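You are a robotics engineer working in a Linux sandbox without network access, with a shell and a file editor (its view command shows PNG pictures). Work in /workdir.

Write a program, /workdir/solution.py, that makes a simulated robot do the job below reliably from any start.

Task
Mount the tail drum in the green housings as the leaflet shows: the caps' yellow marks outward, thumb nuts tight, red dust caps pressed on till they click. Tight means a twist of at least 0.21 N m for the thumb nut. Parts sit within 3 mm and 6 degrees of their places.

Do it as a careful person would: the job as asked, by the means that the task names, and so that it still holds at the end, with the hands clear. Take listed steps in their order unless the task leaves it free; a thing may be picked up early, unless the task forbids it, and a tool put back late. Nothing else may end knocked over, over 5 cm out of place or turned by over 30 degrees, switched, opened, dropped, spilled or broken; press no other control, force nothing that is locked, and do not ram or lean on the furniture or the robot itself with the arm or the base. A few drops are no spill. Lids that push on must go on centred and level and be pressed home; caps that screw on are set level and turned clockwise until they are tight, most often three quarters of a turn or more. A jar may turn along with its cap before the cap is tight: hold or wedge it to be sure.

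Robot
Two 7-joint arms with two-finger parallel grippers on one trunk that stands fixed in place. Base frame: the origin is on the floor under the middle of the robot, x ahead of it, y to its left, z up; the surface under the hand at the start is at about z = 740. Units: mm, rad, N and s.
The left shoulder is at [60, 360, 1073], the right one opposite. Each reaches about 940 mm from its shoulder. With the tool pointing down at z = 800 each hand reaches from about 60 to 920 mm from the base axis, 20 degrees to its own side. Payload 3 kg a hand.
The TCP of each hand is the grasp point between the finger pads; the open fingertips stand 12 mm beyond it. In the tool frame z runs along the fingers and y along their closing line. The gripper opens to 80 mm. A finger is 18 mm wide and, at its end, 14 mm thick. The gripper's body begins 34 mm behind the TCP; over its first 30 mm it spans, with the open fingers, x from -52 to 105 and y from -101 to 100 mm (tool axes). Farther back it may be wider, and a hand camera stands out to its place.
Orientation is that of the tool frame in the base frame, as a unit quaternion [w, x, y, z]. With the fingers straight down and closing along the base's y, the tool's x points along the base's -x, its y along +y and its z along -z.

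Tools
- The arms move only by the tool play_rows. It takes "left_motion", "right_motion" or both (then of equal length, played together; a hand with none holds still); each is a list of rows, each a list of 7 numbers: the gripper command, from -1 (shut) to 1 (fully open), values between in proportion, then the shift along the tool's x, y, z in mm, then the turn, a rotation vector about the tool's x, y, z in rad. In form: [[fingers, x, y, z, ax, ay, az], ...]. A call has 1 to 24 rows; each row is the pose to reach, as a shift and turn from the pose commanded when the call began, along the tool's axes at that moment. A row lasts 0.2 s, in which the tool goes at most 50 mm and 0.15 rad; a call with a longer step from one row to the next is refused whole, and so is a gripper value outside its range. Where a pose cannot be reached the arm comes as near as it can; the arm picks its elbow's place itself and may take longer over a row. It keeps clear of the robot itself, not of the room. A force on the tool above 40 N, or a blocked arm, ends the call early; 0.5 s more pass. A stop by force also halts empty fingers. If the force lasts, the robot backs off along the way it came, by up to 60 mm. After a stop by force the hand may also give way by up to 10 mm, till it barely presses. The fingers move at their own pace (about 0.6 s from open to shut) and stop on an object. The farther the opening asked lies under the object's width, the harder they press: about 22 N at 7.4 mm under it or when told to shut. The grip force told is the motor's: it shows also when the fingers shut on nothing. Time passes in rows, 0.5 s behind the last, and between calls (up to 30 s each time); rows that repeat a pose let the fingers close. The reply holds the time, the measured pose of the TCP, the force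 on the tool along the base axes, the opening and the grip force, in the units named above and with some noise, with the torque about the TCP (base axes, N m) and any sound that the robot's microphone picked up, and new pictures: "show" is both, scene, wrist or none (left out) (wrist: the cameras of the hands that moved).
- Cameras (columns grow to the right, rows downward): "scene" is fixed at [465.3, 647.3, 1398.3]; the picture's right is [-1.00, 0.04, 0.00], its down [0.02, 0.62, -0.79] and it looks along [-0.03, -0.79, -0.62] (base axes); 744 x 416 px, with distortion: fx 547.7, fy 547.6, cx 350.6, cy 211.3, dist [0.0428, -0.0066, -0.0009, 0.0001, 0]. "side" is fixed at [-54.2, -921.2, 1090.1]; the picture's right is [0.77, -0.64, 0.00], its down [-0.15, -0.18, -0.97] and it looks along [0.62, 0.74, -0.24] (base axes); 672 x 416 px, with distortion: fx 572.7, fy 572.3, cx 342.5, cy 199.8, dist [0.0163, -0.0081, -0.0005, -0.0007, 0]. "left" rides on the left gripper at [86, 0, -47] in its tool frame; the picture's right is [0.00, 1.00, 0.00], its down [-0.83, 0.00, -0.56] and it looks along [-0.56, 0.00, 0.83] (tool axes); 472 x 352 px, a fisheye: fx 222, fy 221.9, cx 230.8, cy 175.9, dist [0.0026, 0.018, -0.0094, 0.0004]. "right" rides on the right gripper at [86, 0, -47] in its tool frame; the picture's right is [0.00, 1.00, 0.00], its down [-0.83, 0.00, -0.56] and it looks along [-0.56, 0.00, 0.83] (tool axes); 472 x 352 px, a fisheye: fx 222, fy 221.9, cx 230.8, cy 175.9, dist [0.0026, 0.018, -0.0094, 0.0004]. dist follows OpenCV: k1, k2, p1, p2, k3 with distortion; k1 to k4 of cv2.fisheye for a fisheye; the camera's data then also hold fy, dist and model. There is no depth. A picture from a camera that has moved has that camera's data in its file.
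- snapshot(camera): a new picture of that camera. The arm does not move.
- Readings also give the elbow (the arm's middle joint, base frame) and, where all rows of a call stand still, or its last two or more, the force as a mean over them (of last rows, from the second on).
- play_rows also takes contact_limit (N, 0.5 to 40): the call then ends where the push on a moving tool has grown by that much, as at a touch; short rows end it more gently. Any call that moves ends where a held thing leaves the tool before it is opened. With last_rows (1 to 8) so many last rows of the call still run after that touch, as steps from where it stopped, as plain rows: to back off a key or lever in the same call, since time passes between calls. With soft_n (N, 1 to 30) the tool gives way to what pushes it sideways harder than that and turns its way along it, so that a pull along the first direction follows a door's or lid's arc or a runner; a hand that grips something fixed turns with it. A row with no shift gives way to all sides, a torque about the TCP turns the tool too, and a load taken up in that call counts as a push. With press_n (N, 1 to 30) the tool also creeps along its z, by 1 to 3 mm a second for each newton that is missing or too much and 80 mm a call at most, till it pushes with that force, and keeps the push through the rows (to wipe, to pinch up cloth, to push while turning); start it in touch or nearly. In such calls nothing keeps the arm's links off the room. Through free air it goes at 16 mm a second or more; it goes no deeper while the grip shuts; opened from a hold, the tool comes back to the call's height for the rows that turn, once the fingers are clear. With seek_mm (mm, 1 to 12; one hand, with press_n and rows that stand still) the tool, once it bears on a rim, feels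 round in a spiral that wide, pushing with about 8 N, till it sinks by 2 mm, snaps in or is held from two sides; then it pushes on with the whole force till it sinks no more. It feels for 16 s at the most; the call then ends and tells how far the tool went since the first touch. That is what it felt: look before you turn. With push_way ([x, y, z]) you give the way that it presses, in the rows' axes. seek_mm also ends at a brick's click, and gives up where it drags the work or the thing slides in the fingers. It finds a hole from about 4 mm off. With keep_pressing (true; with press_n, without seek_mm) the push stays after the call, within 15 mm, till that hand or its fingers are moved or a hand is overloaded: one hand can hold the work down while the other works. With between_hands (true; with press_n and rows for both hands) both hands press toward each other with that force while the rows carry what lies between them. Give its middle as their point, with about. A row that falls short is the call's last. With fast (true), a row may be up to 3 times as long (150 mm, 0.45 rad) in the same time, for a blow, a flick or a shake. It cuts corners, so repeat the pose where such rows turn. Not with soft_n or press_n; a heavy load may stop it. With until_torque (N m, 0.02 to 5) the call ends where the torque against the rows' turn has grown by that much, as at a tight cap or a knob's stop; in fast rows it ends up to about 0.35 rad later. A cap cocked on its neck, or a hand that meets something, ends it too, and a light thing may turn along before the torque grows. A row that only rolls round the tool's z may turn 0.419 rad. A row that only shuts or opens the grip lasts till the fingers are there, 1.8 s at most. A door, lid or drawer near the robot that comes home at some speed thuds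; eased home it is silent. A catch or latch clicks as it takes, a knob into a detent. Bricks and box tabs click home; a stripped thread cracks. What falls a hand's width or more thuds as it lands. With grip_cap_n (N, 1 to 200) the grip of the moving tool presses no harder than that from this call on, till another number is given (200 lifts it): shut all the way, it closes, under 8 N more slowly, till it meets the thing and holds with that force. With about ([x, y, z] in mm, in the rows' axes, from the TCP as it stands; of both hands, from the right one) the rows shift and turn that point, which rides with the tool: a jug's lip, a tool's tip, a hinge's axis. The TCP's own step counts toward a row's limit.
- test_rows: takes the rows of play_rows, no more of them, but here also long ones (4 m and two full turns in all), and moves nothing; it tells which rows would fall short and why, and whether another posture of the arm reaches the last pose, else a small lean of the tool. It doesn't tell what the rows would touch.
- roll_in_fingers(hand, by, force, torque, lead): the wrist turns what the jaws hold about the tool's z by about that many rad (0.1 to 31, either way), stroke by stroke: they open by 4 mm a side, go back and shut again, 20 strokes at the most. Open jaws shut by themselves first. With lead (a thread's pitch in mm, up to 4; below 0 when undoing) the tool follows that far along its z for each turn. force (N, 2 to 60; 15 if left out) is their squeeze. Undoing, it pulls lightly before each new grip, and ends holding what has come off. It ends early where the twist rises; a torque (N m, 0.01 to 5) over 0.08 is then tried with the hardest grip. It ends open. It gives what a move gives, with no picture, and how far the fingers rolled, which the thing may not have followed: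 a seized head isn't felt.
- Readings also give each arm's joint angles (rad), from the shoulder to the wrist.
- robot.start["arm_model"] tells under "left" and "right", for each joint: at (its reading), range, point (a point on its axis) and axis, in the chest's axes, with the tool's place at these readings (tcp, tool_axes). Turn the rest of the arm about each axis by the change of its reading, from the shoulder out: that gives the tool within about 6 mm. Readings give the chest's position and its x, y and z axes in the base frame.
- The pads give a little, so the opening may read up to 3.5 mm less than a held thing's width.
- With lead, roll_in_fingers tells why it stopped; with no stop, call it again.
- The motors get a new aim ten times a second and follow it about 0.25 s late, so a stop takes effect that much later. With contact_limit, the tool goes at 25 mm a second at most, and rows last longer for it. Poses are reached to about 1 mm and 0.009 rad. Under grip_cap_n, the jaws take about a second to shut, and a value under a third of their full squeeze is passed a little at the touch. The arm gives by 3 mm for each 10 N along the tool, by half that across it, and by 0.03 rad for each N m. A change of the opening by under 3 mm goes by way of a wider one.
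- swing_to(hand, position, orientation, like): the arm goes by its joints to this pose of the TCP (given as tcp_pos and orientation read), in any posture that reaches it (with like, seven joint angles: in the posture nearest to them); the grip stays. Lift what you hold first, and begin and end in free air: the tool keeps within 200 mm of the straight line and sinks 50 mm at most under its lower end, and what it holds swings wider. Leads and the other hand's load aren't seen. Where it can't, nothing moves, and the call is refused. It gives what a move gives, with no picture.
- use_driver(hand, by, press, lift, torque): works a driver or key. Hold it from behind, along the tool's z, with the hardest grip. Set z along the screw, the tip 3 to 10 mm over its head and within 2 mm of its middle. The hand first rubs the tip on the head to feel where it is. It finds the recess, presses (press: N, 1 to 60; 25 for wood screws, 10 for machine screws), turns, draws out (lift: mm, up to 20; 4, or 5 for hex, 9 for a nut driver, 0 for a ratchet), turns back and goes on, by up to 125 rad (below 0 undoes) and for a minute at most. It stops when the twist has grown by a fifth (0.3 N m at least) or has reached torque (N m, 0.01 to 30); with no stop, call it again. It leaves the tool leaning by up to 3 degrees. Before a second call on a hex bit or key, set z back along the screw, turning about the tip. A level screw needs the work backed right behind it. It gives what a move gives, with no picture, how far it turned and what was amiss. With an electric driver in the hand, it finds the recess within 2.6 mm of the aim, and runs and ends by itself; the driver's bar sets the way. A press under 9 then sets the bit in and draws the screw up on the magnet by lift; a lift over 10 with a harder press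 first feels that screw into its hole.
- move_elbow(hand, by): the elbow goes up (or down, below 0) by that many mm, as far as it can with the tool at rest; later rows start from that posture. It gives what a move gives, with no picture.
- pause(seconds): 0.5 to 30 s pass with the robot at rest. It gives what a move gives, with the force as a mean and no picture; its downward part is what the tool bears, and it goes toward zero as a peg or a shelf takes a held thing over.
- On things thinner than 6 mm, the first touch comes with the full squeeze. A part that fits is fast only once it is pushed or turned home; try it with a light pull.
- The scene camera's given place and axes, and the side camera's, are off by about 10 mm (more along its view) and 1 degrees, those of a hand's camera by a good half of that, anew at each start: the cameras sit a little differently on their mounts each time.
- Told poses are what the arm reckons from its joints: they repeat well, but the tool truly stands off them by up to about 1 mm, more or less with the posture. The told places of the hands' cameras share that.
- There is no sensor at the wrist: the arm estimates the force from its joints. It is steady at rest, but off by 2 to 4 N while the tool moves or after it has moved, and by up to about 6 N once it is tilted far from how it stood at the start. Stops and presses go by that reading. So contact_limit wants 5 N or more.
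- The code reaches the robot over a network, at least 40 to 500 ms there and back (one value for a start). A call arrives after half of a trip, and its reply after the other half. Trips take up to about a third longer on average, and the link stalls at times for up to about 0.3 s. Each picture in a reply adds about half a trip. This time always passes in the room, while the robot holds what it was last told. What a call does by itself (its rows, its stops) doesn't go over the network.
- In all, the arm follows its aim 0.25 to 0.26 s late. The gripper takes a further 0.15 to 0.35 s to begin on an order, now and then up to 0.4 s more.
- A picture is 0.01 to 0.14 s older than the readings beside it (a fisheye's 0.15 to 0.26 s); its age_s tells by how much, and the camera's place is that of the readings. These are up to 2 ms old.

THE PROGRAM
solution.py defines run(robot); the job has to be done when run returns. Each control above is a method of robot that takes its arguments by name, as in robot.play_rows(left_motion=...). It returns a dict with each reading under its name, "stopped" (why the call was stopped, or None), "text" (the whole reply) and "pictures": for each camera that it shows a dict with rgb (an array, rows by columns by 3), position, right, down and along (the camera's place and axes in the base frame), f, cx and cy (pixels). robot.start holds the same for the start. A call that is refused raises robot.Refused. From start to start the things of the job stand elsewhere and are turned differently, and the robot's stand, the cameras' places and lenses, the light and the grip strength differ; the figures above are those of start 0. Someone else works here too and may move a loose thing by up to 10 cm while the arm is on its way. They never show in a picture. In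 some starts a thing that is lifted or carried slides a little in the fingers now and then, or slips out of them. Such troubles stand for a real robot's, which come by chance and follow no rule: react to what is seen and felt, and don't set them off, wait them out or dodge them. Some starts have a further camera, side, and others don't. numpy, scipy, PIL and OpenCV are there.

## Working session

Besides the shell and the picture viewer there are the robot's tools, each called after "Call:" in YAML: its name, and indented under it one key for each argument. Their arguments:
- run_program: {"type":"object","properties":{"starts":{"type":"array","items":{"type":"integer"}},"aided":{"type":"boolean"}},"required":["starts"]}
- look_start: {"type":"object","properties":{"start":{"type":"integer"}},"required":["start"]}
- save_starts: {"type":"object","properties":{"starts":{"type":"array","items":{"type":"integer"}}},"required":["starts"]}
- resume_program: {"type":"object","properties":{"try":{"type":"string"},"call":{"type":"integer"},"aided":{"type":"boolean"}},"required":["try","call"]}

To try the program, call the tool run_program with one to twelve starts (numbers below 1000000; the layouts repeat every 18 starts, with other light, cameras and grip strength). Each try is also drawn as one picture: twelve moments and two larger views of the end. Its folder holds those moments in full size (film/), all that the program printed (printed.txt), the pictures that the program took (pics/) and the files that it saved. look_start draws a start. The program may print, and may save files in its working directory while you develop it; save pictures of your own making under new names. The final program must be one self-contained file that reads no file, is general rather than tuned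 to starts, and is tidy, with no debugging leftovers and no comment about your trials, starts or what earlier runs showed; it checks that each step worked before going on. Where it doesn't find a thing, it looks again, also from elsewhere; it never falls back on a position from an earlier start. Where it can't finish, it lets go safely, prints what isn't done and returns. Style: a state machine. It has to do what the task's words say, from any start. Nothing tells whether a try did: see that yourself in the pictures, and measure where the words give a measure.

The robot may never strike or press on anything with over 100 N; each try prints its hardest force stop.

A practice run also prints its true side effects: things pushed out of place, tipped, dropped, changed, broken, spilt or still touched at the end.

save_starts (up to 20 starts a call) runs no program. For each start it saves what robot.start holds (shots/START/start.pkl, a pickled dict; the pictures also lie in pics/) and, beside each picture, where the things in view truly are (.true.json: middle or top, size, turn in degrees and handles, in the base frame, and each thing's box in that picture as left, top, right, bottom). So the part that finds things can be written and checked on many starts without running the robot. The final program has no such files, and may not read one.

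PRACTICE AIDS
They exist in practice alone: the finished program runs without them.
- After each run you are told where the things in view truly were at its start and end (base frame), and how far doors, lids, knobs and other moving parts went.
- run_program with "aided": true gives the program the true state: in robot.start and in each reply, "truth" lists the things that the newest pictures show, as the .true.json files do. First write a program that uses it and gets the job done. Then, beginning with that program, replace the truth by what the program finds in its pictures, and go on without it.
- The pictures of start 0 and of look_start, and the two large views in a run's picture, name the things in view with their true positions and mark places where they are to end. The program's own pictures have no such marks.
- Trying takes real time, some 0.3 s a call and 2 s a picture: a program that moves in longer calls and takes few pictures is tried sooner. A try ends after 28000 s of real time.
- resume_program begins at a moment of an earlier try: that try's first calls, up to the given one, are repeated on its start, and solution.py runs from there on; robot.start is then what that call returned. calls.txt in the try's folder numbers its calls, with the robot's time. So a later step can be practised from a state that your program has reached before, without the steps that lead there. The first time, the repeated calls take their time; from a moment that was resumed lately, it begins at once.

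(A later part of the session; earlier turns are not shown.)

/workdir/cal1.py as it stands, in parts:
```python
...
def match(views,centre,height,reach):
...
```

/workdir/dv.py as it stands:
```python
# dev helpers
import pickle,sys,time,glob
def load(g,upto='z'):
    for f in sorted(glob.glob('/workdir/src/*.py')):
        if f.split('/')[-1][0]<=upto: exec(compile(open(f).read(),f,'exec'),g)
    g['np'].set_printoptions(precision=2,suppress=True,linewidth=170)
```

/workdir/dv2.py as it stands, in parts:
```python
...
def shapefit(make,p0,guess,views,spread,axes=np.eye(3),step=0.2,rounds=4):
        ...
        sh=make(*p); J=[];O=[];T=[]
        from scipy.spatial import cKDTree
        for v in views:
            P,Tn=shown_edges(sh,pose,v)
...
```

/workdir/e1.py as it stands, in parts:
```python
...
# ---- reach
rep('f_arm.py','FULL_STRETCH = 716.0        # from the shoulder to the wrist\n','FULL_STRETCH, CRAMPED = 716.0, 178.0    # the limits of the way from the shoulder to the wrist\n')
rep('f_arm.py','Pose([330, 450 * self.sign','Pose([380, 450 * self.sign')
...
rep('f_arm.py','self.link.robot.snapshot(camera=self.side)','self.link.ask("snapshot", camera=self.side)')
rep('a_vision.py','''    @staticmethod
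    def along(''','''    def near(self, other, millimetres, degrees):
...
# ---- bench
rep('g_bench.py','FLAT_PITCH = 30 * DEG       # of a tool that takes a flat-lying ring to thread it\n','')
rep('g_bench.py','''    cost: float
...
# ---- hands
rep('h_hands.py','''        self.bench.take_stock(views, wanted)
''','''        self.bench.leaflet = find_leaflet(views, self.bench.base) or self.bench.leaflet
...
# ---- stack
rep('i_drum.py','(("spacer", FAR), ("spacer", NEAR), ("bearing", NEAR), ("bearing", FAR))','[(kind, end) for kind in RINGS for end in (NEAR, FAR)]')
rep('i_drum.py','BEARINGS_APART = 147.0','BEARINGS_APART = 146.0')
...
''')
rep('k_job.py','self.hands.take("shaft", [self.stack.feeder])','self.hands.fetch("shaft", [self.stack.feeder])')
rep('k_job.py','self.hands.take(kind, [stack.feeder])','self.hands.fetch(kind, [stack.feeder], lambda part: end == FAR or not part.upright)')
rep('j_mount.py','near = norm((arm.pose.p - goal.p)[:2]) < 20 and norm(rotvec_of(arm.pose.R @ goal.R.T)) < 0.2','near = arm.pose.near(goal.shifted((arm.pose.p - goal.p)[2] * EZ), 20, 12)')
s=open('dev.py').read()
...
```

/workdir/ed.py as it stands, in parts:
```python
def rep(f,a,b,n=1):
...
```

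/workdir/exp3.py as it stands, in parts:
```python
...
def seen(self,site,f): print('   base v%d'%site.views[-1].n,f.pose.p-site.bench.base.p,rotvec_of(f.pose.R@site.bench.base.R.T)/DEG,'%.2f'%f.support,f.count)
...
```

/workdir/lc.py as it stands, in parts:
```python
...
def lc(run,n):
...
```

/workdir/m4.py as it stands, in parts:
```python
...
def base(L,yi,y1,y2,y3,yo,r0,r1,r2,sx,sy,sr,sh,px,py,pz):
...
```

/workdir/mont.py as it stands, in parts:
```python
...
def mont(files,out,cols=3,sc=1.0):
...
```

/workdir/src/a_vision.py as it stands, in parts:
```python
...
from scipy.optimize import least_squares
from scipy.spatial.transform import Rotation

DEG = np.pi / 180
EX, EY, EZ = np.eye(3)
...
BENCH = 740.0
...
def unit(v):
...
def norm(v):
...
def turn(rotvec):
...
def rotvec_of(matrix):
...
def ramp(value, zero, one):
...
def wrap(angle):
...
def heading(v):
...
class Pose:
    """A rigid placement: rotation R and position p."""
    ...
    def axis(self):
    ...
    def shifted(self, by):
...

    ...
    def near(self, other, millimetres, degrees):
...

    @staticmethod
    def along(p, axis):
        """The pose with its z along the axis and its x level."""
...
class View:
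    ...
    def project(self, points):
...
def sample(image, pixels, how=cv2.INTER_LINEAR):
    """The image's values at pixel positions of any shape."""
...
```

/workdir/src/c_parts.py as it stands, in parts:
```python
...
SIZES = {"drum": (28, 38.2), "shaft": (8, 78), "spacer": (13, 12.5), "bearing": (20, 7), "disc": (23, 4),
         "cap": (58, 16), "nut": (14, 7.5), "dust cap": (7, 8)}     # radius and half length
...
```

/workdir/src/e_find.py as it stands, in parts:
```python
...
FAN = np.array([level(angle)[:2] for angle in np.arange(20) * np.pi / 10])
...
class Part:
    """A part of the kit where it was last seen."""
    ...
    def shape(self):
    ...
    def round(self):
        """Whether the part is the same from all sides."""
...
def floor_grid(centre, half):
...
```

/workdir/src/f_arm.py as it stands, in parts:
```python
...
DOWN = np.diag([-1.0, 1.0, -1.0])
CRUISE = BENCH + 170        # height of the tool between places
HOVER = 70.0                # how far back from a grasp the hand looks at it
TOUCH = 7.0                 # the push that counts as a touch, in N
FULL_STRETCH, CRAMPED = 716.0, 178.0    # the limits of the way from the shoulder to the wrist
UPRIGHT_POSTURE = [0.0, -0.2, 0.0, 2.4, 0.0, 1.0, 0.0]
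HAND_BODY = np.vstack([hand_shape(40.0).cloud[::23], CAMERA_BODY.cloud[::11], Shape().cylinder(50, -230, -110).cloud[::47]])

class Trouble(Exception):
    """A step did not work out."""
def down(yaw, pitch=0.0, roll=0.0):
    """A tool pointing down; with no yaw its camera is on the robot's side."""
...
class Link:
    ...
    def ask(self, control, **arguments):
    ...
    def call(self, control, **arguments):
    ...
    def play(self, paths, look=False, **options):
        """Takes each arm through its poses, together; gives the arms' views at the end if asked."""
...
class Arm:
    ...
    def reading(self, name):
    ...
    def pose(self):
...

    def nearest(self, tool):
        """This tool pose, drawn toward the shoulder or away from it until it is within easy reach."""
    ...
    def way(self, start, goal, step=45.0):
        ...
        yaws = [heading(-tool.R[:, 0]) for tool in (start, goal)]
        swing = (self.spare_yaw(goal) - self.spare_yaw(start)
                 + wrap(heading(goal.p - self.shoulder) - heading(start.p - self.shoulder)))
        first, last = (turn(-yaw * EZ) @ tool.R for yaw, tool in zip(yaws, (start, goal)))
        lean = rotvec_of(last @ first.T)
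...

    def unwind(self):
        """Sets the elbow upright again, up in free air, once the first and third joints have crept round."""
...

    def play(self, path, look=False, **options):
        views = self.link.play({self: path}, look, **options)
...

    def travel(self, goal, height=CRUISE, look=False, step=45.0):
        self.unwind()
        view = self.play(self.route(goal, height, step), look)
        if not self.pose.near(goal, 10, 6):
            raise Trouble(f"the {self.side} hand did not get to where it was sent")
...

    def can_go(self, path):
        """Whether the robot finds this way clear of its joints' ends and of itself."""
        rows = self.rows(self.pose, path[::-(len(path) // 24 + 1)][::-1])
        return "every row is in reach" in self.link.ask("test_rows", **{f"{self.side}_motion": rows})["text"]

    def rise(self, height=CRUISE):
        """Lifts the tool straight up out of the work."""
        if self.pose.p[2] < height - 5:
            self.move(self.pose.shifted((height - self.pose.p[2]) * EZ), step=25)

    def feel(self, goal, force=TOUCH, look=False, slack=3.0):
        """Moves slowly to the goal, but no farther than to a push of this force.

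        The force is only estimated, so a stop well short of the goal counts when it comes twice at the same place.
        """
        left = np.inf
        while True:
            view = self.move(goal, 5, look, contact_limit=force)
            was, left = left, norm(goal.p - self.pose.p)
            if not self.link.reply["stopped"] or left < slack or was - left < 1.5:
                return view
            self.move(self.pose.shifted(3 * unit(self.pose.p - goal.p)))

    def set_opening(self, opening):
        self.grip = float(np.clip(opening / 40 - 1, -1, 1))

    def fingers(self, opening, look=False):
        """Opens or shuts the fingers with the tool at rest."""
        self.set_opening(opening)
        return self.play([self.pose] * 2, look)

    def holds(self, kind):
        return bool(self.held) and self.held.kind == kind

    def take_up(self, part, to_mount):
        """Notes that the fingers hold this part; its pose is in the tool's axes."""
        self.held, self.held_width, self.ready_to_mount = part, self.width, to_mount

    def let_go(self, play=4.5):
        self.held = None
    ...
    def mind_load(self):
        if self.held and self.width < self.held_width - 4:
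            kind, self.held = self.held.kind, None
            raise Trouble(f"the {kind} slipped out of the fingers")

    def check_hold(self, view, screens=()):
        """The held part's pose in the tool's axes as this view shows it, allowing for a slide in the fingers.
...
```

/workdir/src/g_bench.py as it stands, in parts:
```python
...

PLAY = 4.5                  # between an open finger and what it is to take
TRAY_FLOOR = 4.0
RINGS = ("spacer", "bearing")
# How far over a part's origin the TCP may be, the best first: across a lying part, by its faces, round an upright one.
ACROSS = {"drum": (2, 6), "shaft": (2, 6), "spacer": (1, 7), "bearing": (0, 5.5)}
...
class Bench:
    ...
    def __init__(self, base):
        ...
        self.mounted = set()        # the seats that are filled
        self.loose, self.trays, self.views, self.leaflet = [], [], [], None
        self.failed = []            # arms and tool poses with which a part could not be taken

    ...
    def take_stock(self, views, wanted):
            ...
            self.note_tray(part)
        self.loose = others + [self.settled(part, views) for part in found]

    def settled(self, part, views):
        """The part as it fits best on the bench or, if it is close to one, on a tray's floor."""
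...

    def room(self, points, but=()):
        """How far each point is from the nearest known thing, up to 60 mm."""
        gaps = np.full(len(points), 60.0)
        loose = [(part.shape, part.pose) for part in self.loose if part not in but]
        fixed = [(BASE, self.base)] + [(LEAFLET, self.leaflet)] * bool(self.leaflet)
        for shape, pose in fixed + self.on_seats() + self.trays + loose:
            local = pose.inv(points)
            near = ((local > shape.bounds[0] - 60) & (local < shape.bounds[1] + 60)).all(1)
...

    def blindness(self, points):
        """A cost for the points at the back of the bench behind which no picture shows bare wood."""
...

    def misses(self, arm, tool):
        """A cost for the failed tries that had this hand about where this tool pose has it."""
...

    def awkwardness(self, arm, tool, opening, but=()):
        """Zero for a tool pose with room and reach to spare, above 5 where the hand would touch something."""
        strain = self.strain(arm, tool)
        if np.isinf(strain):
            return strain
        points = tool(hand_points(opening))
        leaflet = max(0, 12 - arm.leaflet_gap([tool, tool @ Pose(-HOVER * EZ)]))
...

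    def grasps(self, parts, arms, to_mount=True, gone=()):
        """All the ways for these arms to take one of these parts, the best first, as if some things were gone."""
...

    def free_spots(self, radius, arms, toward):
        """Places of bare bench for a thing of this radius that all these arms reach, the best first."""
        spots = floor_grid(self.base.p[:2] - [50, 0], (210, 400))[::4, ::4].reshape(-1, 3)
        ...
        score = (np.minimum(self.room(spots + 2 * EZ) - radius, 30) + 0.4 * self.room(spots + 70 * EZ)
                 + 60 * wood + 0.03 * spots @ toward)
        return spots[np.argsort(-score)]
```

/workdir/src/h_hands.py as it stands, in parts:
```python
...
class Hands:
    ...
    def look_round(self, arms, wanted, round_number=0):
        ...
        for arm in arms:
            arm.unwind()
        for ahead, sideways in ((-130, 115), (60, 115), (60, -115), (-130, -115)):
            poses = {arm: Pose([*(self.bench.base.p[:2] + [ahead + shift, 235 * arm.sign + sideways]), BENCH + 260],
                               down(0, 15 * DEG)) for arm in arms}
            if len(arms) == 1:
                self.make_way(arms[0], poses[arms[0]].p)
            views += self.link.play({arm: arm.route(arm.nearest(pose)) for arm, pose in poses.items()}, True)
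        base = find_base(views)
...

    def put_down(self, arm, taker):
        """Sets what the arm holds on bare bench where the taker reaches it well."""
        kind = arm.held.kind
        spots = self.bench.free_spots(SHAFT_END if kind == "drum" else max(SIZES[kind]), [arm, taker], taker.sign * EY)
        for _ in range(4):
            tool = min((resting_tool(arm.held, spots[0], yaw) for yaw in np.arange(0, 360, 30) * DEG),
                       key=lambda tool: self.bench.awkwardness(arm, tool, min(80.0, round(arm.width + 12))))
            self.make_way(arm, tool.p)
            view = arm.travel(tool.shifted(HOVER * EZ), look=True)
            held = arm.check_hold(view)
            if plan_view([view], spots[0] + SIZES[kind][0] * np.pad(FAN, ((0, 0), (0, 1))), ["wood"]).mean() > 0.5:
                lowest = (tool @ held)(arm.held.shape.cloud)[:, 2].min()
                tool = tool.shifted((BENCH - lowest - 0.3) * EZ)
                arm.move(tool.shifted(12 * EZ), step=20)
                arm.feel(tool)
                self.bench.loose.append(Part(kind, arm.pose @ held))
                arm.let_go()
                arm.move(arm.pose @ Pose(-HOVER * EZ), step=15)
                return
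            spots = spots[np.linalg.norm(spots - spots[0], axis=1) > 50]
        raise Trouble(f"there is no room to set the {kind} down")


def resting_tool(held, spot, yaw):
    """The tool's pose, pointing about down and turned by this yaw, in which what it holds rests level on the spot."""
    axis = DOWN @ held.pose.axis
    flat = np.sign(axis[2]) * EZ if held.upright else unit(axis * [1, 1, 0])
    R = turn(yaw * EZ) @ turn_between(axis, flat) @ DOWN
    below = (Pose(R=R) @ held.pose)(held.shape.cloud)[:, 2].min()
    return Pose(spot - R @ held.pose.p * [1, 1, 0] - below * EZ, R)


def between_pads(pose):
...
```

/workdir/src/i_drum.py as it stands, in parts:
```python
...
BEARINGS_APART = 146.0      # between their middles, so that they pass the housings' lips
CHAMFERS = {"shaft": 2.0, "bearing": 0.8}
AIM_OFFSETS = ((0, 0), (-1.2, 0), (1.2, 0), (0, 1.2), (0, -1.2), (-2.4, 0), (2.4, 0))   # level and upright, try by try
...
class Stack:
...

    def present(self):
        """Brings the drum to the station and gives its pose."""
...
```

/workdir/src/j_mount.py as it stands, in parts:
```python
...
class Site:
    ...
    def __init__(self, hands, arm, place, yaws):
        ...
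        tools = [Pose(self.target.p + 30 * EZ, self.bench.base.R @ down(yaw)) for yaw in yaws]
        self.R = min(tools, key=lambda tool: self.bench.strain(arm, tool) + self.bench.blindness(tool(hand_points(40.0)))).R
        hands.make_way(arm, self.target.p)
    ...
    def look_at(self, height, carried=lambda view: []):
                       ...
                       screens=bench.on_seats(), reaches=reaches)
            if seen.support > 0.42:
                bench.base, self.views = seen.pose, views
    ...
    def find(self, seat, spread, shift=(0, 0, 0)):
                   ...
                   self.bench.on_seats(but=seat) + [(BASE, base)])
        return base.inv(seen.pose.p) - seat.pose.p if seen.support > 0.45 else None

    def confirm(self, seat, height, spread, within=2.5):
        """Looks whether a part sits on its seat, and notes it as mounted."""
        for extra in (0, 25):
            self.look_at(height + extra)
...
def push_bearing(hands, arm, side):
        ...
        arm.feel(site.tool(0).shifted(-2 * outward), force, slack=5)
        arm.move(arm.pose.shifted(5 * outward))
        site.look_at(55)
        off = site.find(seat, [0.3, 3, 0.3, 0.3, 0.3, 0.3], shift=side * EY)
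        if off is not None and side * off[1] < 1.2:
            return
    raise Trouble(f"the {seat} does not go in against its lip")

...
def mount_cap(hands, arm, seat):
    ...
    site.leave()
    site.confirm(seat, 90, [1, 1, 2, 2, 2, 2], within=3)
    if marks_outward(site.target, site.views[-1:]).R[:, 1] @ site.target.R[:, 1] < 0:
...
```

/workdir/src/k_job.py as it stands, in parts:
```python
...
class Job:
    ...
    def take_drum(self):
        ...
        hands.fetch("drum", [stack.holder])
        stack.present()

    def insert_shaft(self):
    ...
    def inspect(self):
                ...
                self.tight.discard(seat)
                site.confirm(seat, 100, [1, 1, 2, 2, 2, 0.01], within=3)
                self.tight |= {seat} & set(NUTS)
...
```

View /workdir/v/a.png

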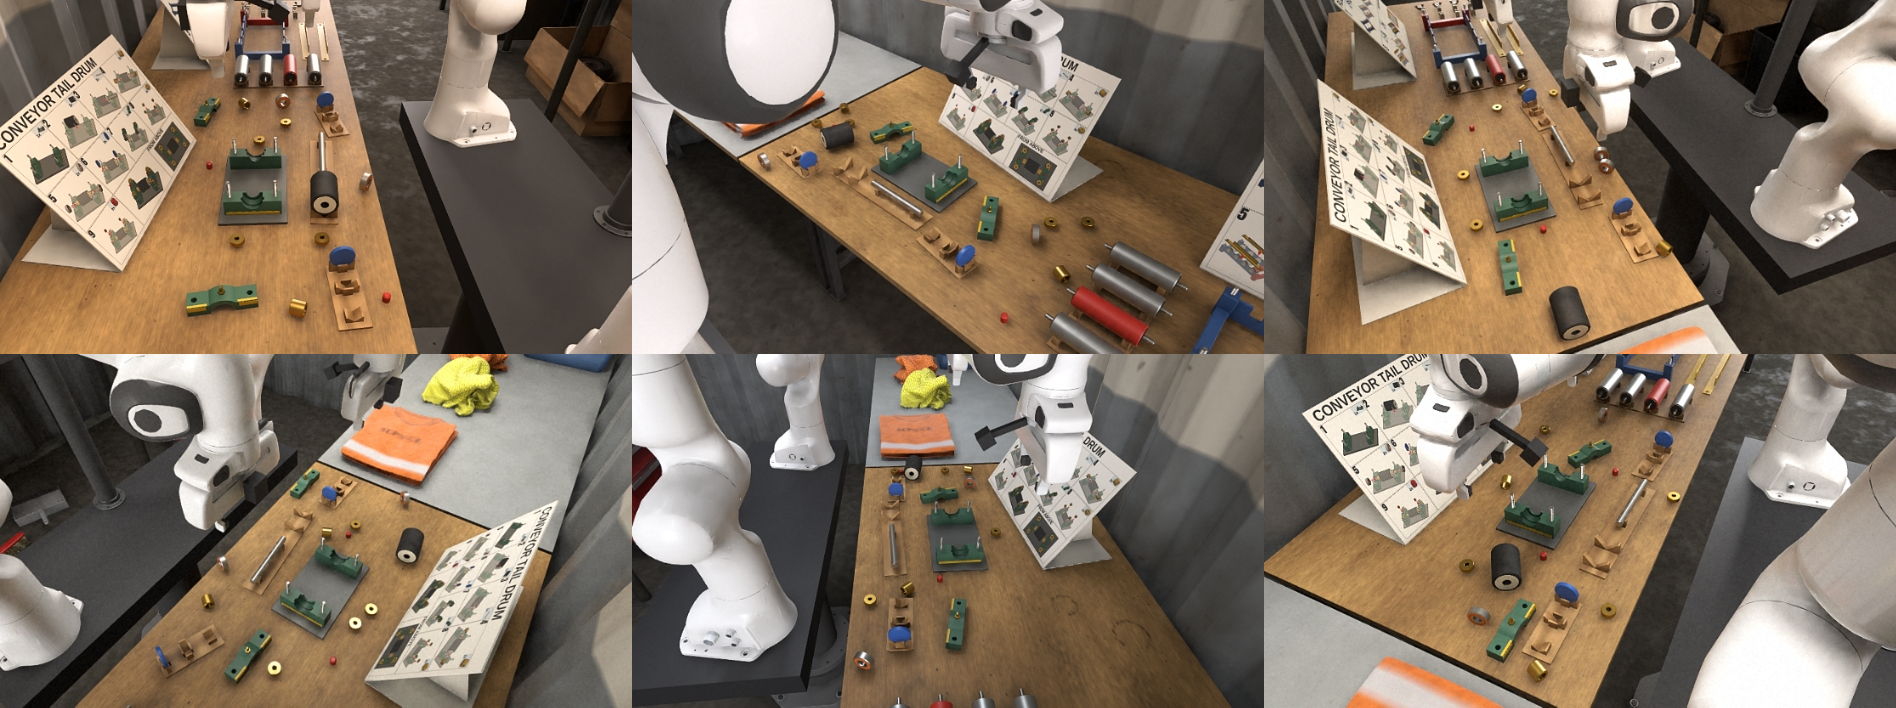

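```bash
cd /workdir && for r in 21 26 19 33; do echo == $r; grep -v '^ *$' runs/026_start$r/printed.txt | awk '/STATE DISCS/{f=1} /STATE CAPS/{f=0} f' | grep -E 'find|TROUBLE' | sed -E 's/ +/ /g' | cut -c1-100; done; grep -v '^ *$' runs/026_start21/printed.txt | awk '/STATE DISCS/{f=1} f' | grep -E '^   truth' | grep -oE '(bearing|shaft|spacer|drum)\([^)]*\)' | tr '\n' ' '; grep -v '^ *$' runs/026_start21/printed.txt | awk '/STATE DISCS/{f=1} f' | head -14 | cut -c1-120
```

```text
== 21
 find v92 left bearing [0.33 1.83 0.1 ] 0.62
 find v93 left bearing [0.08 1.5 0.13] 0.58
 find v94 left bearing [0.11 1.36 0.16] 0.60
TROUBLE While fitting the end discs: the left bearing does not go in against its lip. t396 call 202 
 find v104 left bearing [0.14 1.55 0.12] 0.60
 find v105 left bearing [-0.16 1.44 0.09] 0.59
 find v106 left bearing [0.15 1.7 0.1 ] 0.59
TROUBLE While fitting the end discs: the left bearing does not go in against its lip. t439 call 226 
 find v116 left bearing [0.17 1.36 0.09] 0.56
 find v117 left bearing [-0.01 1.52 0.12] 0.59
 find v118 left bearing [-0.02 1.47 0.11] 0.58
TROUBLE While fitting the end discs: the left bearing does not go in against its lip. t482 call 249 
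 find v128 left bearing [0.08 1.64 0.05] 0.63
 find v129 left bearing [-0.1 1.61 0.13] 0.62
 find v130 left bearing [-0.12 1.58 0.12] 0.58
TROUBLE While fitting the end discs: the left bearing does not go in against its lip. t524 call 272 
 find v140 left bearing [-0.1 1.53 0.05] 0.58
 find v141 left bearing [0.04 1.03 0.11] 0.59
 find v146 left disc [0.21 0.32 0.3 ] 0.83
 find v148 right bearing [-0. -0.59 0.1 ] 0.60
 find v153 right disc [-0.23 -0.66 -0.05] 0.90
== 26
 find v85 left bearing [0.07 1.33 0.12] 0.61
 find v86 left bearing [0.08 1.65 0.11] 0.57
 find v87 left bearing [0.05 1.49 0.12] 0.56
TROUBLE While fitting the end discs: the left bearing does not go in against its lip. t403 call 180 
 find v97 left bearing [0.02 1.08 0.05] 0.57
 find v102 left disc [ 0.58 -0.67 -0.52] 0.89
 find v104 right bearing [ 0.22 -0.5 0.04] 0.59
 find v109 right disc [ 0.16 -0.02 0.04] 0.89
== 19
 find v117 left bearing [-0.1 0.33 0.13] 0.65
 find v122 left disc [-0.43 0.43 0.34] 0.82
 find v124 right bearing [ 0.06 -0.75 0.05] 0.62
 find v129 right disc [ 0.86 0.3 -1.08] 0.86
== 33
 find v96 left bearing [0.03 1.43 0.1 ] 0.55
 find v97 left bearing [0.09 1.47 0.03] 0.54
 find v98 left bearing [0.19 1.07 0.05] 0.60
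 find v103 left disc [ 0.44 -0.26 0.08] 0.78
 find v105 right bearing [ 0.04 -0.41 0.09] 0.66
 find v110 right disc [-0.78 0.44 0.33] 0.88
drum(510,70,783|90,10) shaft(510,70,783|90,162) spacer(510,121,783|-90,175) bearing(510,-2,784|-90,118) spacer(510,19,783|-90,153) bearing(510,141,784|-90,167) drum(510,70,783|90,10) shaft(510,70,783|90,162) spacer(510,121,783|-90,174) bearing(510,-2,784|-90,118) spacer(510,19,783|-90,153) bearing(510,141,784|-90,167) drum(510,70,783|90,9) shaft(510,70,783|90,162) spacer(510,121,783|-90,171) bearing(510,-2,784|-90,117) spacer(510,19,783|-90,153) bearing(510,141,784|-90,168) drum(510,70,783|90,9) shaft(510,70,783|90,162) spacer(510,121,783|-90,171) bearing(510,-2,784|-90,117) spacer(510,19,783|-90,153) bearing(510,141,784|-90,169) STATE DISCS t373 call 186 j [[-0.1, 0.4, 0.6], [-0.3, -0.6, 0.0]]
   base v91 [510.24  69.3  784.19] -0.10 0.59 1
   base v92 [510.41  69.32 784.22] -0.08 0.56 2
   find v92 left bearing [0.33 1.83 0.1 ] 0.62
   base v93 [510.71  69.54 784.01] -0.10 0.58 2
   find v93 left bearing [0.08 1.5  0.13] 0.58
   base v94 [510.81  70.09 784.18] -0.10 0.57 2
   find v94 left bearing [0.11 1.36 0.16] 0.60
TROUBLE While fitting the end discs: the left bearing does not go in against its lip. t396 call 202 views 95
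   truth drum(510,70,783|90,10) shaft(510,70,783|90,162) spacer(510,121,783|-90,175) bearing(510,-2,784|-90,118) disc(43
STATE RECOVER t396 call 202 j [[-0.2, 0.3, 0.6], [-0.3, -0.6, 0.0]]
stock [509.97  68.94 783.99] disc(330,-280,779)0.66 disc(438,262,779)0.56 cap(538,-214,739)0.64 cap(608,306,739)0.33 nut
STATE DISCS t408 call 208 j [[-0.5, -0.3, 0.9], [-0.3, -0.3, 0.5]]
   [210 t415] swing_to  []
```

```bash
cd /workdir && python - <<'E'
import glob,re,collections,numpy as np
S=collections.defaultdict(list)
for f in glob.glob('runs/026*/printed.txt'):
    st=''
    for l in open(f):
        if l.startswith('STATE'): st=l.split()[1]
        m=re.match(r'\s+find v\d+ (?:left |right )?(?:far |near )?([a-z ]+?) (None|\[.*\]) ([\d.]+)',l)
        if m: S[st,m[1]].append((float(m[3]),None if m[2]=='None' else np.array(m[2][1:-1].split(),float)))
        m=re.match(r'\s+base v\d+ \[.*\] \S+ ([\d.]+) (\d)',l)
        if m: S[st,'base'].append((float(m[1]),None))
        m=re.match(r'\s+lowered (.*) (\S+)$',l)
        if m: S['low',m[1]].append((float(m[2]),None))
for k,v in S.items():
    s=np.array([a for a,_ in v]); o=np.array([b for _,b in v if b is not None])
    print(k,len(v),np.percentile(s,[0,5,50,95,100]).round(2), (np.abs(o).max(0).round(1),np.linalg.norm(o,axis=1).max().round(1)) if len(o) else '')
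E
```

```text
('SEAT', 'base') 27 [0.65 0.66 0.73 0.78 0.82] 
('low', 'drum') 9 [-1.5  -1.42 -1.   -0.38 -0.3 ] 
('SEAT', 'drum') 9 [0.53 0.55 0.6  0.67 0.67] (array([0.2, 2.7, 1.6]), np.float64(3.0))
('DISCS', 'base') 113 [0.55 0.56 0.66 0.79 0.81] 
('DISCS', 'bearing') 36 [0.52 0.54 0.59 0.65 0.68] (array([0.3, 1.8, 0.2]), np.float64(1.9))
('low', 'disc') 18 [4.6  4.6  5.4  6.24 6.5 ] 
('DISCS', 'disc') 18 [0.77 0.78 0.86 0.89 0.9 ] (array([1. , 0.7, 1.1]), np.float64(1.4))
('CAPS', 'base') 51 [0.58 0.6  0.68 0.78 0.8 ] 
('low', 'cap') 17 [-1.5  -1.34 -0.8  -0.46 -0.3 ] 
('CAPS', 'cap') 17 [0.68 0.69 0.74 0.79 0.83] (array([1. , 1. , 1.2]), np.float64(1.5))
('NUTS', 'base') 96 [0.46 0.54 0.71 0.8  0.82] 
('low', 'nut') 32 [6.3  6.46 7.15 7.89 8.1 ] 
('NUTS', 'nut') 384 [0.12 0.17 0.66 0.78 0.83] (array([1.8, 1.8, 8.3]), np.float64(8.3))
('DUST_CAPS', 'base') 48 [0.56 0.61 0.76 0.85 0.87] 
('low', 'dust cap') 16 [-1.1  -1.1  -0.1   0.52  0.6 ] 
('DUST_CAPS', 'dust cap') 16 [0.62 0.63 0.67 0.74 0.75] (array([0.9, 1.7, 1.1]), np.float64(1.9))
('INSPECT', 'base') 48 [0.59 0.65 0.73 0.79 0.8 ] 
('INSPECT', 'nut') 32 [0.61 0.65 0.76 0.83 0.84] (array([0.4, 1.4, 1.4]), np.float64(1.5))
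('INSPECT', 'dust cap') 16 [0.67 0.68 0.7  0.72 0.72] (array([0.5, 1.6, 1.4]), np.float64(2.0))
```

```bash
cd /workdir && cat > kin.py <<'E'
from dv import *; load(globals())
from scipy.optimize import least_squares
M=pickle.load(open('shots/0/start.pkl','rb'))['arm_model']
def fk(side,q):
    m=M[side]; T=Pose()
    for a,p,d in zip(m['axis'],m['point'],np.array(q)-m['at']):
        R=turn(unit(np.array(a))*d); T=T@Pose(np.array(p)-R@p,R)
    return Pose([0,0,1073])@T@Pose(m['tcp'],np.array(m['tool_axes']).T)
def ik(side,goal,like,w=None):
    lo,hi=np.array(M[side]['range']).T; w=np.ones(7) if w is None else np.array(w)
    def f(q):
        T=fk(side,q); return np.concatenate([T.p-goal.p,300*rotvec_of(T.R@goal.R.T),w*(q-like)])
    r=least_squares(f,np.clip(like,lo+.01,hi-.01),bounds=(lo,hi)); return r.x.round(2),norm(r.fun[:6]).round(1)
if __name__=='__main__':
    np.set_printoptions(suppress=True)
    for x in (510,600):
        print(ik('left',Pose([x,0,985],down(0,0,-np.pi/2)),[-.2,.35,.6,2.2,1,1.5,0],[3,3,3,.1,.1,.1,.1]))
        print(ik('left',Pose([x,0,985],down(0,0,-np.pi/2)),[-.2,.35,.6,2.2,-1,1.5,0],[3,3,3,.1,.1,.1,.1]))
    print(ik('left',Pose([380,450,1010],down(-20*DEG)),[0,-.2,0,2.4,0,1,0]))
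    print(ik('left',Pose([510,-131,790],down(-90*DEG)),[0.5,.5,0,2,0,1,0]))
    for y in range(0,360,45): print(y,ik('left',Pose([279,357,768],down(y*DEG)),[0,-.5,0,2.8,1.2,1,0]),ik('left',Pose([279,357,768],down(y*DEG)),[0,-.5,0,2.8,-1.2,1,0]))
E
python kin.py
```

```text
Traceback (most recent call last):
  File "/workdir/kin.py", line 17, in <module>
    print(ik('left',Pose([x,0,985],down(0,0,-np.pi/2)),[-.2,.35,.6,2.2,1,1.5,0],[3,3,3,.1,.1,.1,.1]))
          ~~^^^^^^^^^^^^^^^^^^^^^^^^^^^^^^^^^^^^^^^^^^^^^^^^^^^^^^^^^^^^^^^^^^^^^^^^^^^^^^^^^^^^^^^^
  File "/workdir/kin.py", line 13, in ik
    r=least_squares(f,np.clip(like,lo+.01,hi-.01),bounds=(lo,hi)); return r.x.round(2),norm(r.fun[:6]).round(1)
                                                                                       ^^^^^^^^^^^^^^^^^^^^^
AttributeError: 'float' object has no attribute 'round'
```

```bash
cd /workdir && sed -i 's/norm(r.fun\[:6\]).round(1)/round(norm(r.fun[:6]),1)/' kin.py && python kin.py; python - <<'E'
import pickle,glob
for s in (0,1,5,11):
    d=pickle.load(open(f'/workdir/shots/{s}/start.pkl','rb')); print(d['chest position'],d['left_joint angles'],d['right_joint angles'])
E
```

```text
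(array([-0.21,  0.35,  0.59,  2.31,  1.79,  1.23, -1.11]), 0.0)
(array([-0.21,  0.35,  0.59,  2.31,  1.79,  1.23, -1.11]), 0.0)
(array([-0.19,  0.55,  0.55,  2.02,  1.65,  1.18, -0.99]), 0.0)
(array([-0.19,  0.55,  0.55,  2.02,  1.65,  1.18, -0.99]), 0.0)
(array([-0.07, -0.62, -0.21,  2.82, -0.15,  0.94, -0.5 ]), 0.0)
(array([ 0.62,  0.77,  0.22,  1.72, -0.25,  0.68, -0.59]), 0.0)
0 (array([ 0.66,  0.25, -0.24,  2.92,  1.91,  0.06, -1.48]), 0.1) (array([ 0.81,  0.46, -1.04,  3.04, -1.24, -0.42,  1.03]), 0.1)
45 (array([ 0.57,  0.24, -0.15,  2.91,  1.93,  0.04, -0.73]), 0.0) (array([-0.78,  0.47,  1.04,  3.04,  1.24, -0.42, -0.22]), 0.1)
90 (array([-0.78,  0.47,  1.04,  3.04,  1.24, -0.42,  0.57]), 0.1) (array([-0.78,  0.47,  1.04,  3.04,  1.24, -0.42,  0.57]), 0.1)
135 (array([ 0.3 ,  0.25,  0.07,  2.88,  2.04, -0.02,  0.68]), 0.0) (array([ 0.01,  0.32, -0.12,  2.72, -2.8 , -0.12, -1.23]), 0.0)
180 (array([ 0.06,  0.29,  0.22,  2.79,  2.38, -0.09,  1.03]), 0.0) (array([-0.04,  0.29, -0.22,  2.79, -2.36, -0.09, -1.03]), 0.0)
225 (array([ 0.01,  0.32,  0.12,  2.71,  2.82, -0.12,  1.23]), 0.0) (array([-0.29,  0.25, -0.06,  2.88, -2.03, -0.02, -0.67]), 0.0)
270 (array([-0.63,  0.25,  0.24,  2.92, -1.91,  0.06, -0.06]), 0.1) (array([-0.44,  0.25,  0.07,  2.9 , -1.96,  0.02,  0.02]), 0.0)
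315 (array([-0.71,  0.25,  0.3 ,  2.93, -1.89,  0.08,  0.69]), 0.1) (array([-0.55,  0.24,  0.16,  2.92, -1.93,  0.04,  0.75]), 0.0)
[-0.1, -0.0, 1073.0] [0.531, 0.347, 0.138, 1.552, -0.049, 1.246, 0.677] [-0.07, -0.492, 0.014, 2.663, 0.007, 0.969, -0.061]
[0.2, 0.0, 1073.0] [0.094, 0.056, 0.089, 2.0, -0.005, 1.086, 0.188] [0.087, 0.113, 0.091, 1.869, -0.01, 1.161, 0.182]
[-0.1, -0.0, 1072.9] [0.325, -0.106, 0.082, 2.274, 0.01, 0.972, 0.401] [0.148, -0.101, 0.094, 2.238, 0.01, 1.004, 0.237]
[-0.1, -0.0, 1072.9] [0.377, -0.11, 0.094, 2.122, 0.012, 1.131, 0.464] [0.044, -0.005, 0.019, 2.068, 0.0, 1.08, 0.063]
```

```bash
cd /workdir && cat > tmp1.py <<'E'
exec(open('/workdir/lc.py').read())
ims=[]
for s in (19,20,30,29,24,35):
    H,J,st=lc(f'026_start{s}',14); b=H.bench
    g=floor_grid((540,0),(400,660))[::2,::2]; P=(g+45*EZ).reshape(-1,3)
    wood=np.array([sample(v.bare_wood,v.project(P)) for v in b.views]).max(0)>0.5
    inview=np.array([sample(v.clear,v.project(P)) for v in b.views]).max(0)>0.5
    known=b.room(P)<25
    im=np.zeros((len(P),3),np.uint8); im[wood]=(80,140,190); im[~wood]=(0,0,255); im[~wood&known]=(0,200,0); im[~inview]=(90,90,90)
    im=im.reshape(*g.shape[:2],3)[::-1,::-1]; im=cv2.resize(im,None,fx=2.8,fy=2.8,interpolation=0); cv2.putText(im,f'{s} base {b.base.p[:2].round()}',(3,14),0,0.5,(255,255,255),1); ims.append(im)
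mont(ims,'/workdir/v/a.png',3)
E
python tmp1.py
```

```text
(no output)
```

View /workdir/v/a.png

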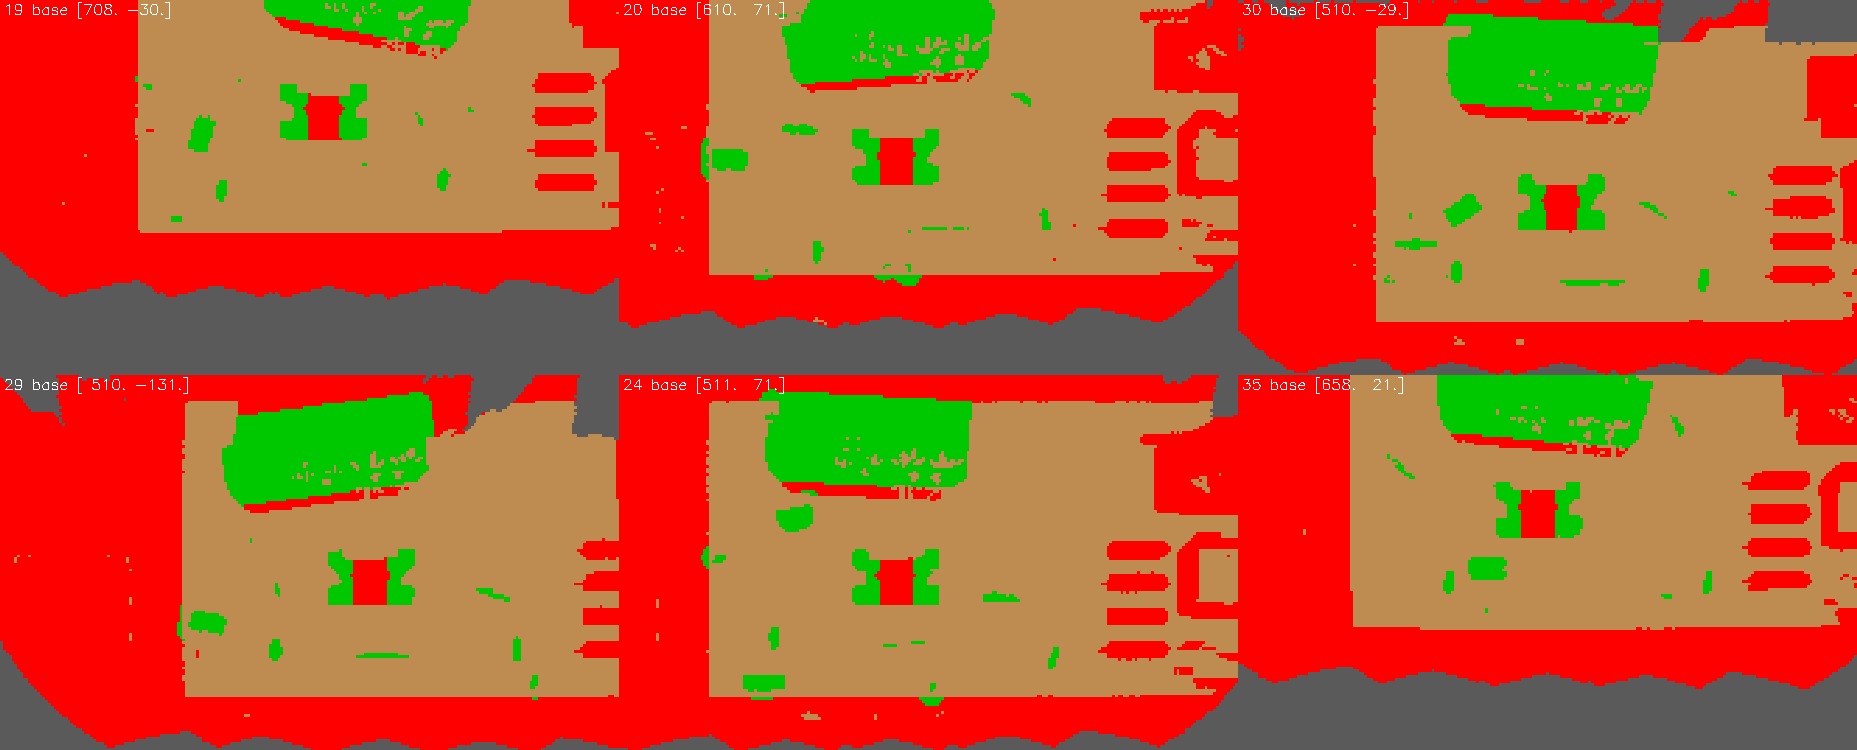

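```bash
cd /workdir && cp -r src src_bak5 && cat ed.py && head -30 src/a_vision.py && cat > tmp2.py <<'E'
from ed import *
F='f_arm.py'
rep(F,'''UPRIGHT_POSTURE = [0.0, -0.2, 0.0, 2.4, 0.0, 1.0, 0.0]
''','''UPRIGHT_POSTURE = [0.0, -0.2, 0.0, 2.4, 0.0, 1.0, -0.5]
''')
rep(F,'''        swing = (self.spare_yaw(goal) - self.spare_yaw(start)
                 + wrap(heading(goal.p - self.shoulder) - heading(start.p - self.shoulder)))
''','''        wound = self.sign * (self.reading("joint angles")[6] + 45 * DEG)
        swing = (self.spare_yaw(goal) - wound - wrap(self.spare_yaw(start) - wound)
                 + wrap(heading(goal.p - self.shoulder) - heading(start.p - self.shoulder)))
''')
s=open('src/'+F).read()
a=s.index('    def unwind(self):'); b=s.index('    def play(self, path, look=False')
s=s[:a]+'''    def can_go(self, path):
        """Whether the robot finds this way clear of its joints' ends and of itself."""
        rows = self.rows(self.pose, path[::-(len(path) // 24 + 1)][::-1])
        return "every row is in reach" in self.link.ask("test_rows", **{f"{self.side}_motion": rows})["text"]

    def swing(self, goal, posture):
        """Goes to the goal by the joints and ends in about this posture, if the robot finds a way."""
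        orientation = np.roll(Rotation.from_matrix(goal.R).as_quat(), 1)
        with suppress(Trouble):
            self.link.call("swing_to", hand=self.side, position=goal.p.tolist(), orientation=orientation.tolist(),
                           like=[float(angle) for angle in posture])
        self.mind_load()

    def unwind(self):
        """Sets the elbow upright again, up in free air, once the first and third joints have crept round."""
        joints = self.reading("joint angles")
        if abs(joints[0] - joints[2]) > 1.1 and self.pose.axis[2] < -0.85 and not self.holds("drum"):
            self.rise(CRUISE + 50)
            self.swing(self.pose, [*UPRIGHT_POSTURE[:6], joints[6]])

    def plan(self, goal, height=CRUISE, step=45.0, onward=()):
        """A route that the arm can follow, if need be from a fresh posture at home, or None."""
        self.unwind()
        while True:
            for top in (height, height - 35):
                path = self.route(goal, top, step)
                if self.can_go(path + list(onward)):
                    return path
            if self.holds("drum") or self.pose.near(self.home, 5, 3):
                return None
            self.play(self.route(self.home, min(height, max(self.pose.p[2], height - 35))))
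            self.swing(self.home, UPRIGHT_POSTURE)
            if not self.pose.near(self.home, 5, 3):
                return None

'''+s[b:]
a=s.index('    def can_go(self, path):',s.index('    def travel(')); b=s.index('    def rise(')
s=s[:a]+s[b:]
open('src/'+F,'w').write(s)
rep(F,'''        self.unwind()
        view = self.play(self.route(goal, height, step), look)
''','''        view = self.play(self.plan(goal, height, step) or self.route(goal, height, step), look)
''')
rep(F,'''            kind, self.held = self.held.kind, None
''','''            kind, self.held = self.held.kind, None
            with suppress(Trouble):
                self.fingers(self.held_width + 2 * PLAY)
''')
rep(F,'''TOUCH = 7.0 ''','''PLAY = 4.5                  # between an open finger and what it is to take
TOUCH = 7.0 ''')
rep(F,'def let_go(self, play=4.5)','def let_go(self, play=PLAY)')
G='g_bench.py'
rep(G,'''PLAY = 4.5                  # between an open finger and what it is to take
TRAY_FLOOR = 4.0
''','''TRAY_FLOOR = 4.0
CLUTTER_HEIGHT = 60.0       # what is assumed of things on the bench that belong to other jobs
''')
rep(G,'''        self.loose, self.trays, self.views, self.leaflet = [], [], [], None
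''','''        self.loose, self.trays, self.views, self.leaflet, self.clutter = [], [], [], None, None
''')
rep(G,'''        self.loose = others + [self.settled(part, views) for part in found]
''','''        self.loose = others + [self.settled(part, views) for part in found]
        self.note_clutter()
''')
rep(G,'''    def room(self, points, but=()):''','''    def note_clutter(self):
        """Maps what else stands on the bench: the places amid the wood behind which no picture shows any."""
        grid = floor_grid(self.base.p[:2], (330, 690))[::2, ::2] + 45 * EZ
        free = np.max([sample(view.bare_wood, view.project(grid)) for view in self.views], 0) > 0.5
        spots = grid[ndimage.binary_opening(ndimage.binary_closing(free, np.ones((15, 15))) & ~free)]
        self.clutter = None
        self.clutter = cKDTree(spots[self.room(spots) > 45, :2])

    def room(self, points, but=()):''')
rep(G,'''        gaps = np.full(len(points), 60.0)
''','''        gaps = np.full(len(points), 60.0)
        if self.clutter is not None:
            beside = self.clutter.query(points[:, :2], distance_upper_bound=70)[0] - 8
            gaps = np.minimum(gaps, np.maximum(beside, points[:, 2] - BENCH - CLUTTER_HEIGHT))
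''')
s=open('src/'+G).read()
a=s.index('    def blindness('); b=s.index('    def misses(')
s=s[:a]+s[b:]
a=s.index('    @staticmethod\n    def strain'); b=s.index('    def grasps(')
s=s[:a]+'''    def awkwardness(self, arm, tool, opening, but=()):
        """Zero for a tool pose with room and reach to spare, above 5 where the hand would touch something."""
        strain = arm.strain(tool)
        return strain if np.isinf(strain) else strain + max(0, 6 - self.room(tool(hand_points(opening)), but).min())

'''+s[b:]
open('src/'+G,'w').write(s)
rep(G,'''    def free_spots(self, radius, arms, toward):
        """Places of bare bench for a thing of this radius that all these arms reach, the best first."""''','''    def free_spots(self, radius, arms):
        """Places of bare bench for a thing of this radius that all these arms reach, the best for the last arm first."""''')
rep(G,"+ 60 * wood + 0.03 * spots @ toward)","+ 60 * wood - 0.05 * np.abs(spots[:, 1] - self.base.p[1] - 240 * arms[-1].sign))")
rep(F,'''    def nearest(self, tool):''','''    def strain(self, tool):
        """A cost for a grasp near an end of the arm's reach or its wrist's range, the other arm or the leaflet."""
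        poses = [tool, tool @ Pose(-HOVER * EZ)]
        if not all(map(self.reaches, poses)):
            return np.inf
        from_other_shoulder = norm((self.wrist(tool) + 720 * self.sign * EY)[:2])
        return (3 * ramp(max(map(self.stretch, poses)), 670, FULL_STRETCH)
                + 3 * ramp(min(map(self.elbow_room, poses)), 220, CRAMPED) + (self.spare_yaw(tool) / 2) ** 2
                + 4 * ramp(-self.sign * poses[1].p[1], 180, 330) + 6 * ramp(from_other_shoulder, 260, 200)
                + max(0, 12 - self.leaflet_gap(poses)))

    def nearest(self, tool):''')
H='h_hands.py'
rep(H,'''        arm.unwind()
        hover = grasp.tool @ Pose(-HOVER * EZ)
        if not arm.can_go(arm.route(hover) + [grasp.tool]):
            self.bench.failed.append((arm, grasp.tool))
            return False
        first = arm.travel(hover, look=True)
''','''        path = arm.plan(grasp.tool @ Pose(-HOVER * EZ), onward=[grasp.tool])
        if path is None:
            self.bench.failed.append((arm, grasp.tool))
            return False
        first = arm.play(path, look=True)
''')
s=open('src/'+H).read()
a=s.index('    def put_down('); b=s.index('def resting_tool')
s=s[:a]+'''    def put_down(self, arm, taker):
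        """Sets what the arm holds on bare bench, where and as the taker can take it well."""
        kind, bench = arm.held.kind, self.bench

        def cost(tool):
            part = Part(kind, tool @ arm.held.pose)
            later = [0] if part.round else [grasp.cost for grasp in bench.grasps([part], [taker])]
            return bench.awkwardness(arm, tool, min(80.0, round(arm.width + 12))) + min(later + [10])

        spots = bench.free_spots(SHAFT_END if kind == "drum" else max(SIZES[kind]), [arm, taker])
        for tolerated in (1, 2, 3, 4, 6, 10):
            spot, spots = spots[0], spots[np.linalg.norm(spots - spots[0], axis=1) > 50]
            tool = min((resting_tool(arm.held, spot, yaw) for yaw in np.arange(0, 360, 30) * DEG), key=cost)
            if cost(tool) > 1 + tolerated:
                continue
            self.make_way(arm, tool.p)
            view = arm.travel(tool.shifted(HOVER * EZ), look=True, step=30)
            held = arm.check_hold(view)
            below = view.project(spot + SIZES[kind][0] * np.pad(FAN, ((0, 0), (0, 1))))
            if sample(view.clear - view.bare_wood, below).mean() < 0.4:
                lowest = (tool @ held)(arm.held.shape.cloud)[:, 2].min()
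                tool = tool.shifted((BENCH - lowest - 0.3) * EZ)
                arm.move(tool.shifted(12 * EZ), step=20)
                arm.feel(tool)
                bench.loose.append(Part(kind, arm.pose @ held))
                arm.let_go()
                arm.move(arm.pose @ Pose(-HOVER * EZ), step=15)
                return
        raise Trouble(f"there is no room to set the {kind} down")


'''+s[b:]
open('src/'+H,'w').write(s)
J='j_mount.py'
rep(J,"min(tools, key=lambda tool: self.bench.strain(arm, tool) + self.bench.blindness(tool(hand_points(40.0)))).R","min(tools, key=arm.strain).R")
rep(J,'''        arm.move(arm.pose.shifted(5 * outward))
        site.look_at(55)
        off = site.find(seat, [0.3, 3, 0.3, 0.3, 0.3, 0.3], shift=side * EY)
        if off is not None and side * off[1] < 1.2:
            return
''','''        short = (arm.pose.p - site.target.p) @ outward
        arm.move(arm.pose.shifted(5 * outward))
        site.look_at(55)
        off = site.find(seat, [0.3, 3, 0.3, 0.3, 0.3, 0.3], shift=side * EY)
        if off is not None and (side * off[1] < 1.2 or (side * off[1] < 2.5 and short < 0.8)):
            return
''')
rep(J,"if seen.support > 0.45 else None","if seen.support > 0.4 else None")
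rep(J,"if seen.support > 0.42:","if seen.support > 0.38:")
rep(J,"def confirm(self, seat, height, spread, within=2.5):","def confirm(self, seat, height, spread, within=3.0):")
rep(J,"for extra in (0, 25):","for extra in (0, 25, -12):")
rep(J,"site.confirm(seat, 90, [1, 1, 2, 2, 2, 2], within=3)","site.confirm(seat, 90, [1, 1, 2, 2, 2, 2])")
D='i_drum.py'
rep(D,'''    def present(self):''','''    def settle(self):
        """Takes the bare drum to the station in a posture from which the holder can later go on without a swing."""
        place = self.station()
        self.holder.travel(Pose(place.p + 120 * self.holder.sign * EY, DOWN), step=30)
        self.holder.swing(place, STATION_POSTURE)

    def present(self):''')
rep(D,'''CHAMFERS =''','''STATION_POSTURE = [-0.2, 0.4, 0.6, 2.2, 1.75, 1.2, -1.05]
CHAMFERS =''')
K='k_job.py'
rep(K,'''        stack.present()
''','''        stack.settle()
        stack.present()
''')
rep(K,"site.confirm(seat, 100, [1, 1, 2, 2, 2, 0.01], within=3)","site.confirm(seat, 100, [1, 1, 2, 2, 2, 0.01])")
rep('a_vision.py','from scipy.spatial.transform','from scipy.spatial import cKDTree\nfrom scipy.spatial.transform')
E
python tmp2.py; grep -n 'blindness\|\.strain(' src/*.py
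```

```text
def rep(f,a,b,n=1):
    p='/workdir/src/'+f if not f.endswith('.py') or '/' not in f and f[1]=='_' else f
    s=open(p).read()
    assert s.count(a)>=1, ('missing',a[:80])
    assert n==0 or s.count(a)==n, ('count',s.count(a),a[:80])
    open(p,'w').write(s.replace(a,b))
def cut(f,a,b,new):
    """replace from the start of a up to (not including) b"""
    p='/workdir/src/'+f; s=open(p).read(); i=s.index(a); j=s.index(b,i+1) if b else len(s)
    open(p,'w').write(s[:i]+new+s[j:])
"""Mounts the conveyor tail drum in its housings with two arms and the hand cameras."""
import itertools
import re
from contextlib import suppress
from dataclasses import dataclass
from enum import Enum
from functools import cached_property, lru_cache

import cv2
import numpy as np
from scipy import ndimage
from scipy.optimize import least_squares
from scipy.spatial.transform import Rotation

DEG = np.pi / 180
EX, EY, EZ = np.eye(3)
HANDS = ("left", "right")
BENCH = 740.0


# ---------------------------------------------------------------- geometry

def unit(v):
    v = np.asarray(v, float)
    return v / (np.linalg.norm(v, axis=-1, keepdims=True) + 1e-12)


def norm(v):
    return float(np.linalg.norm(v))

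src/g_bench.py:159:        strain = arm.strain(tool)
```

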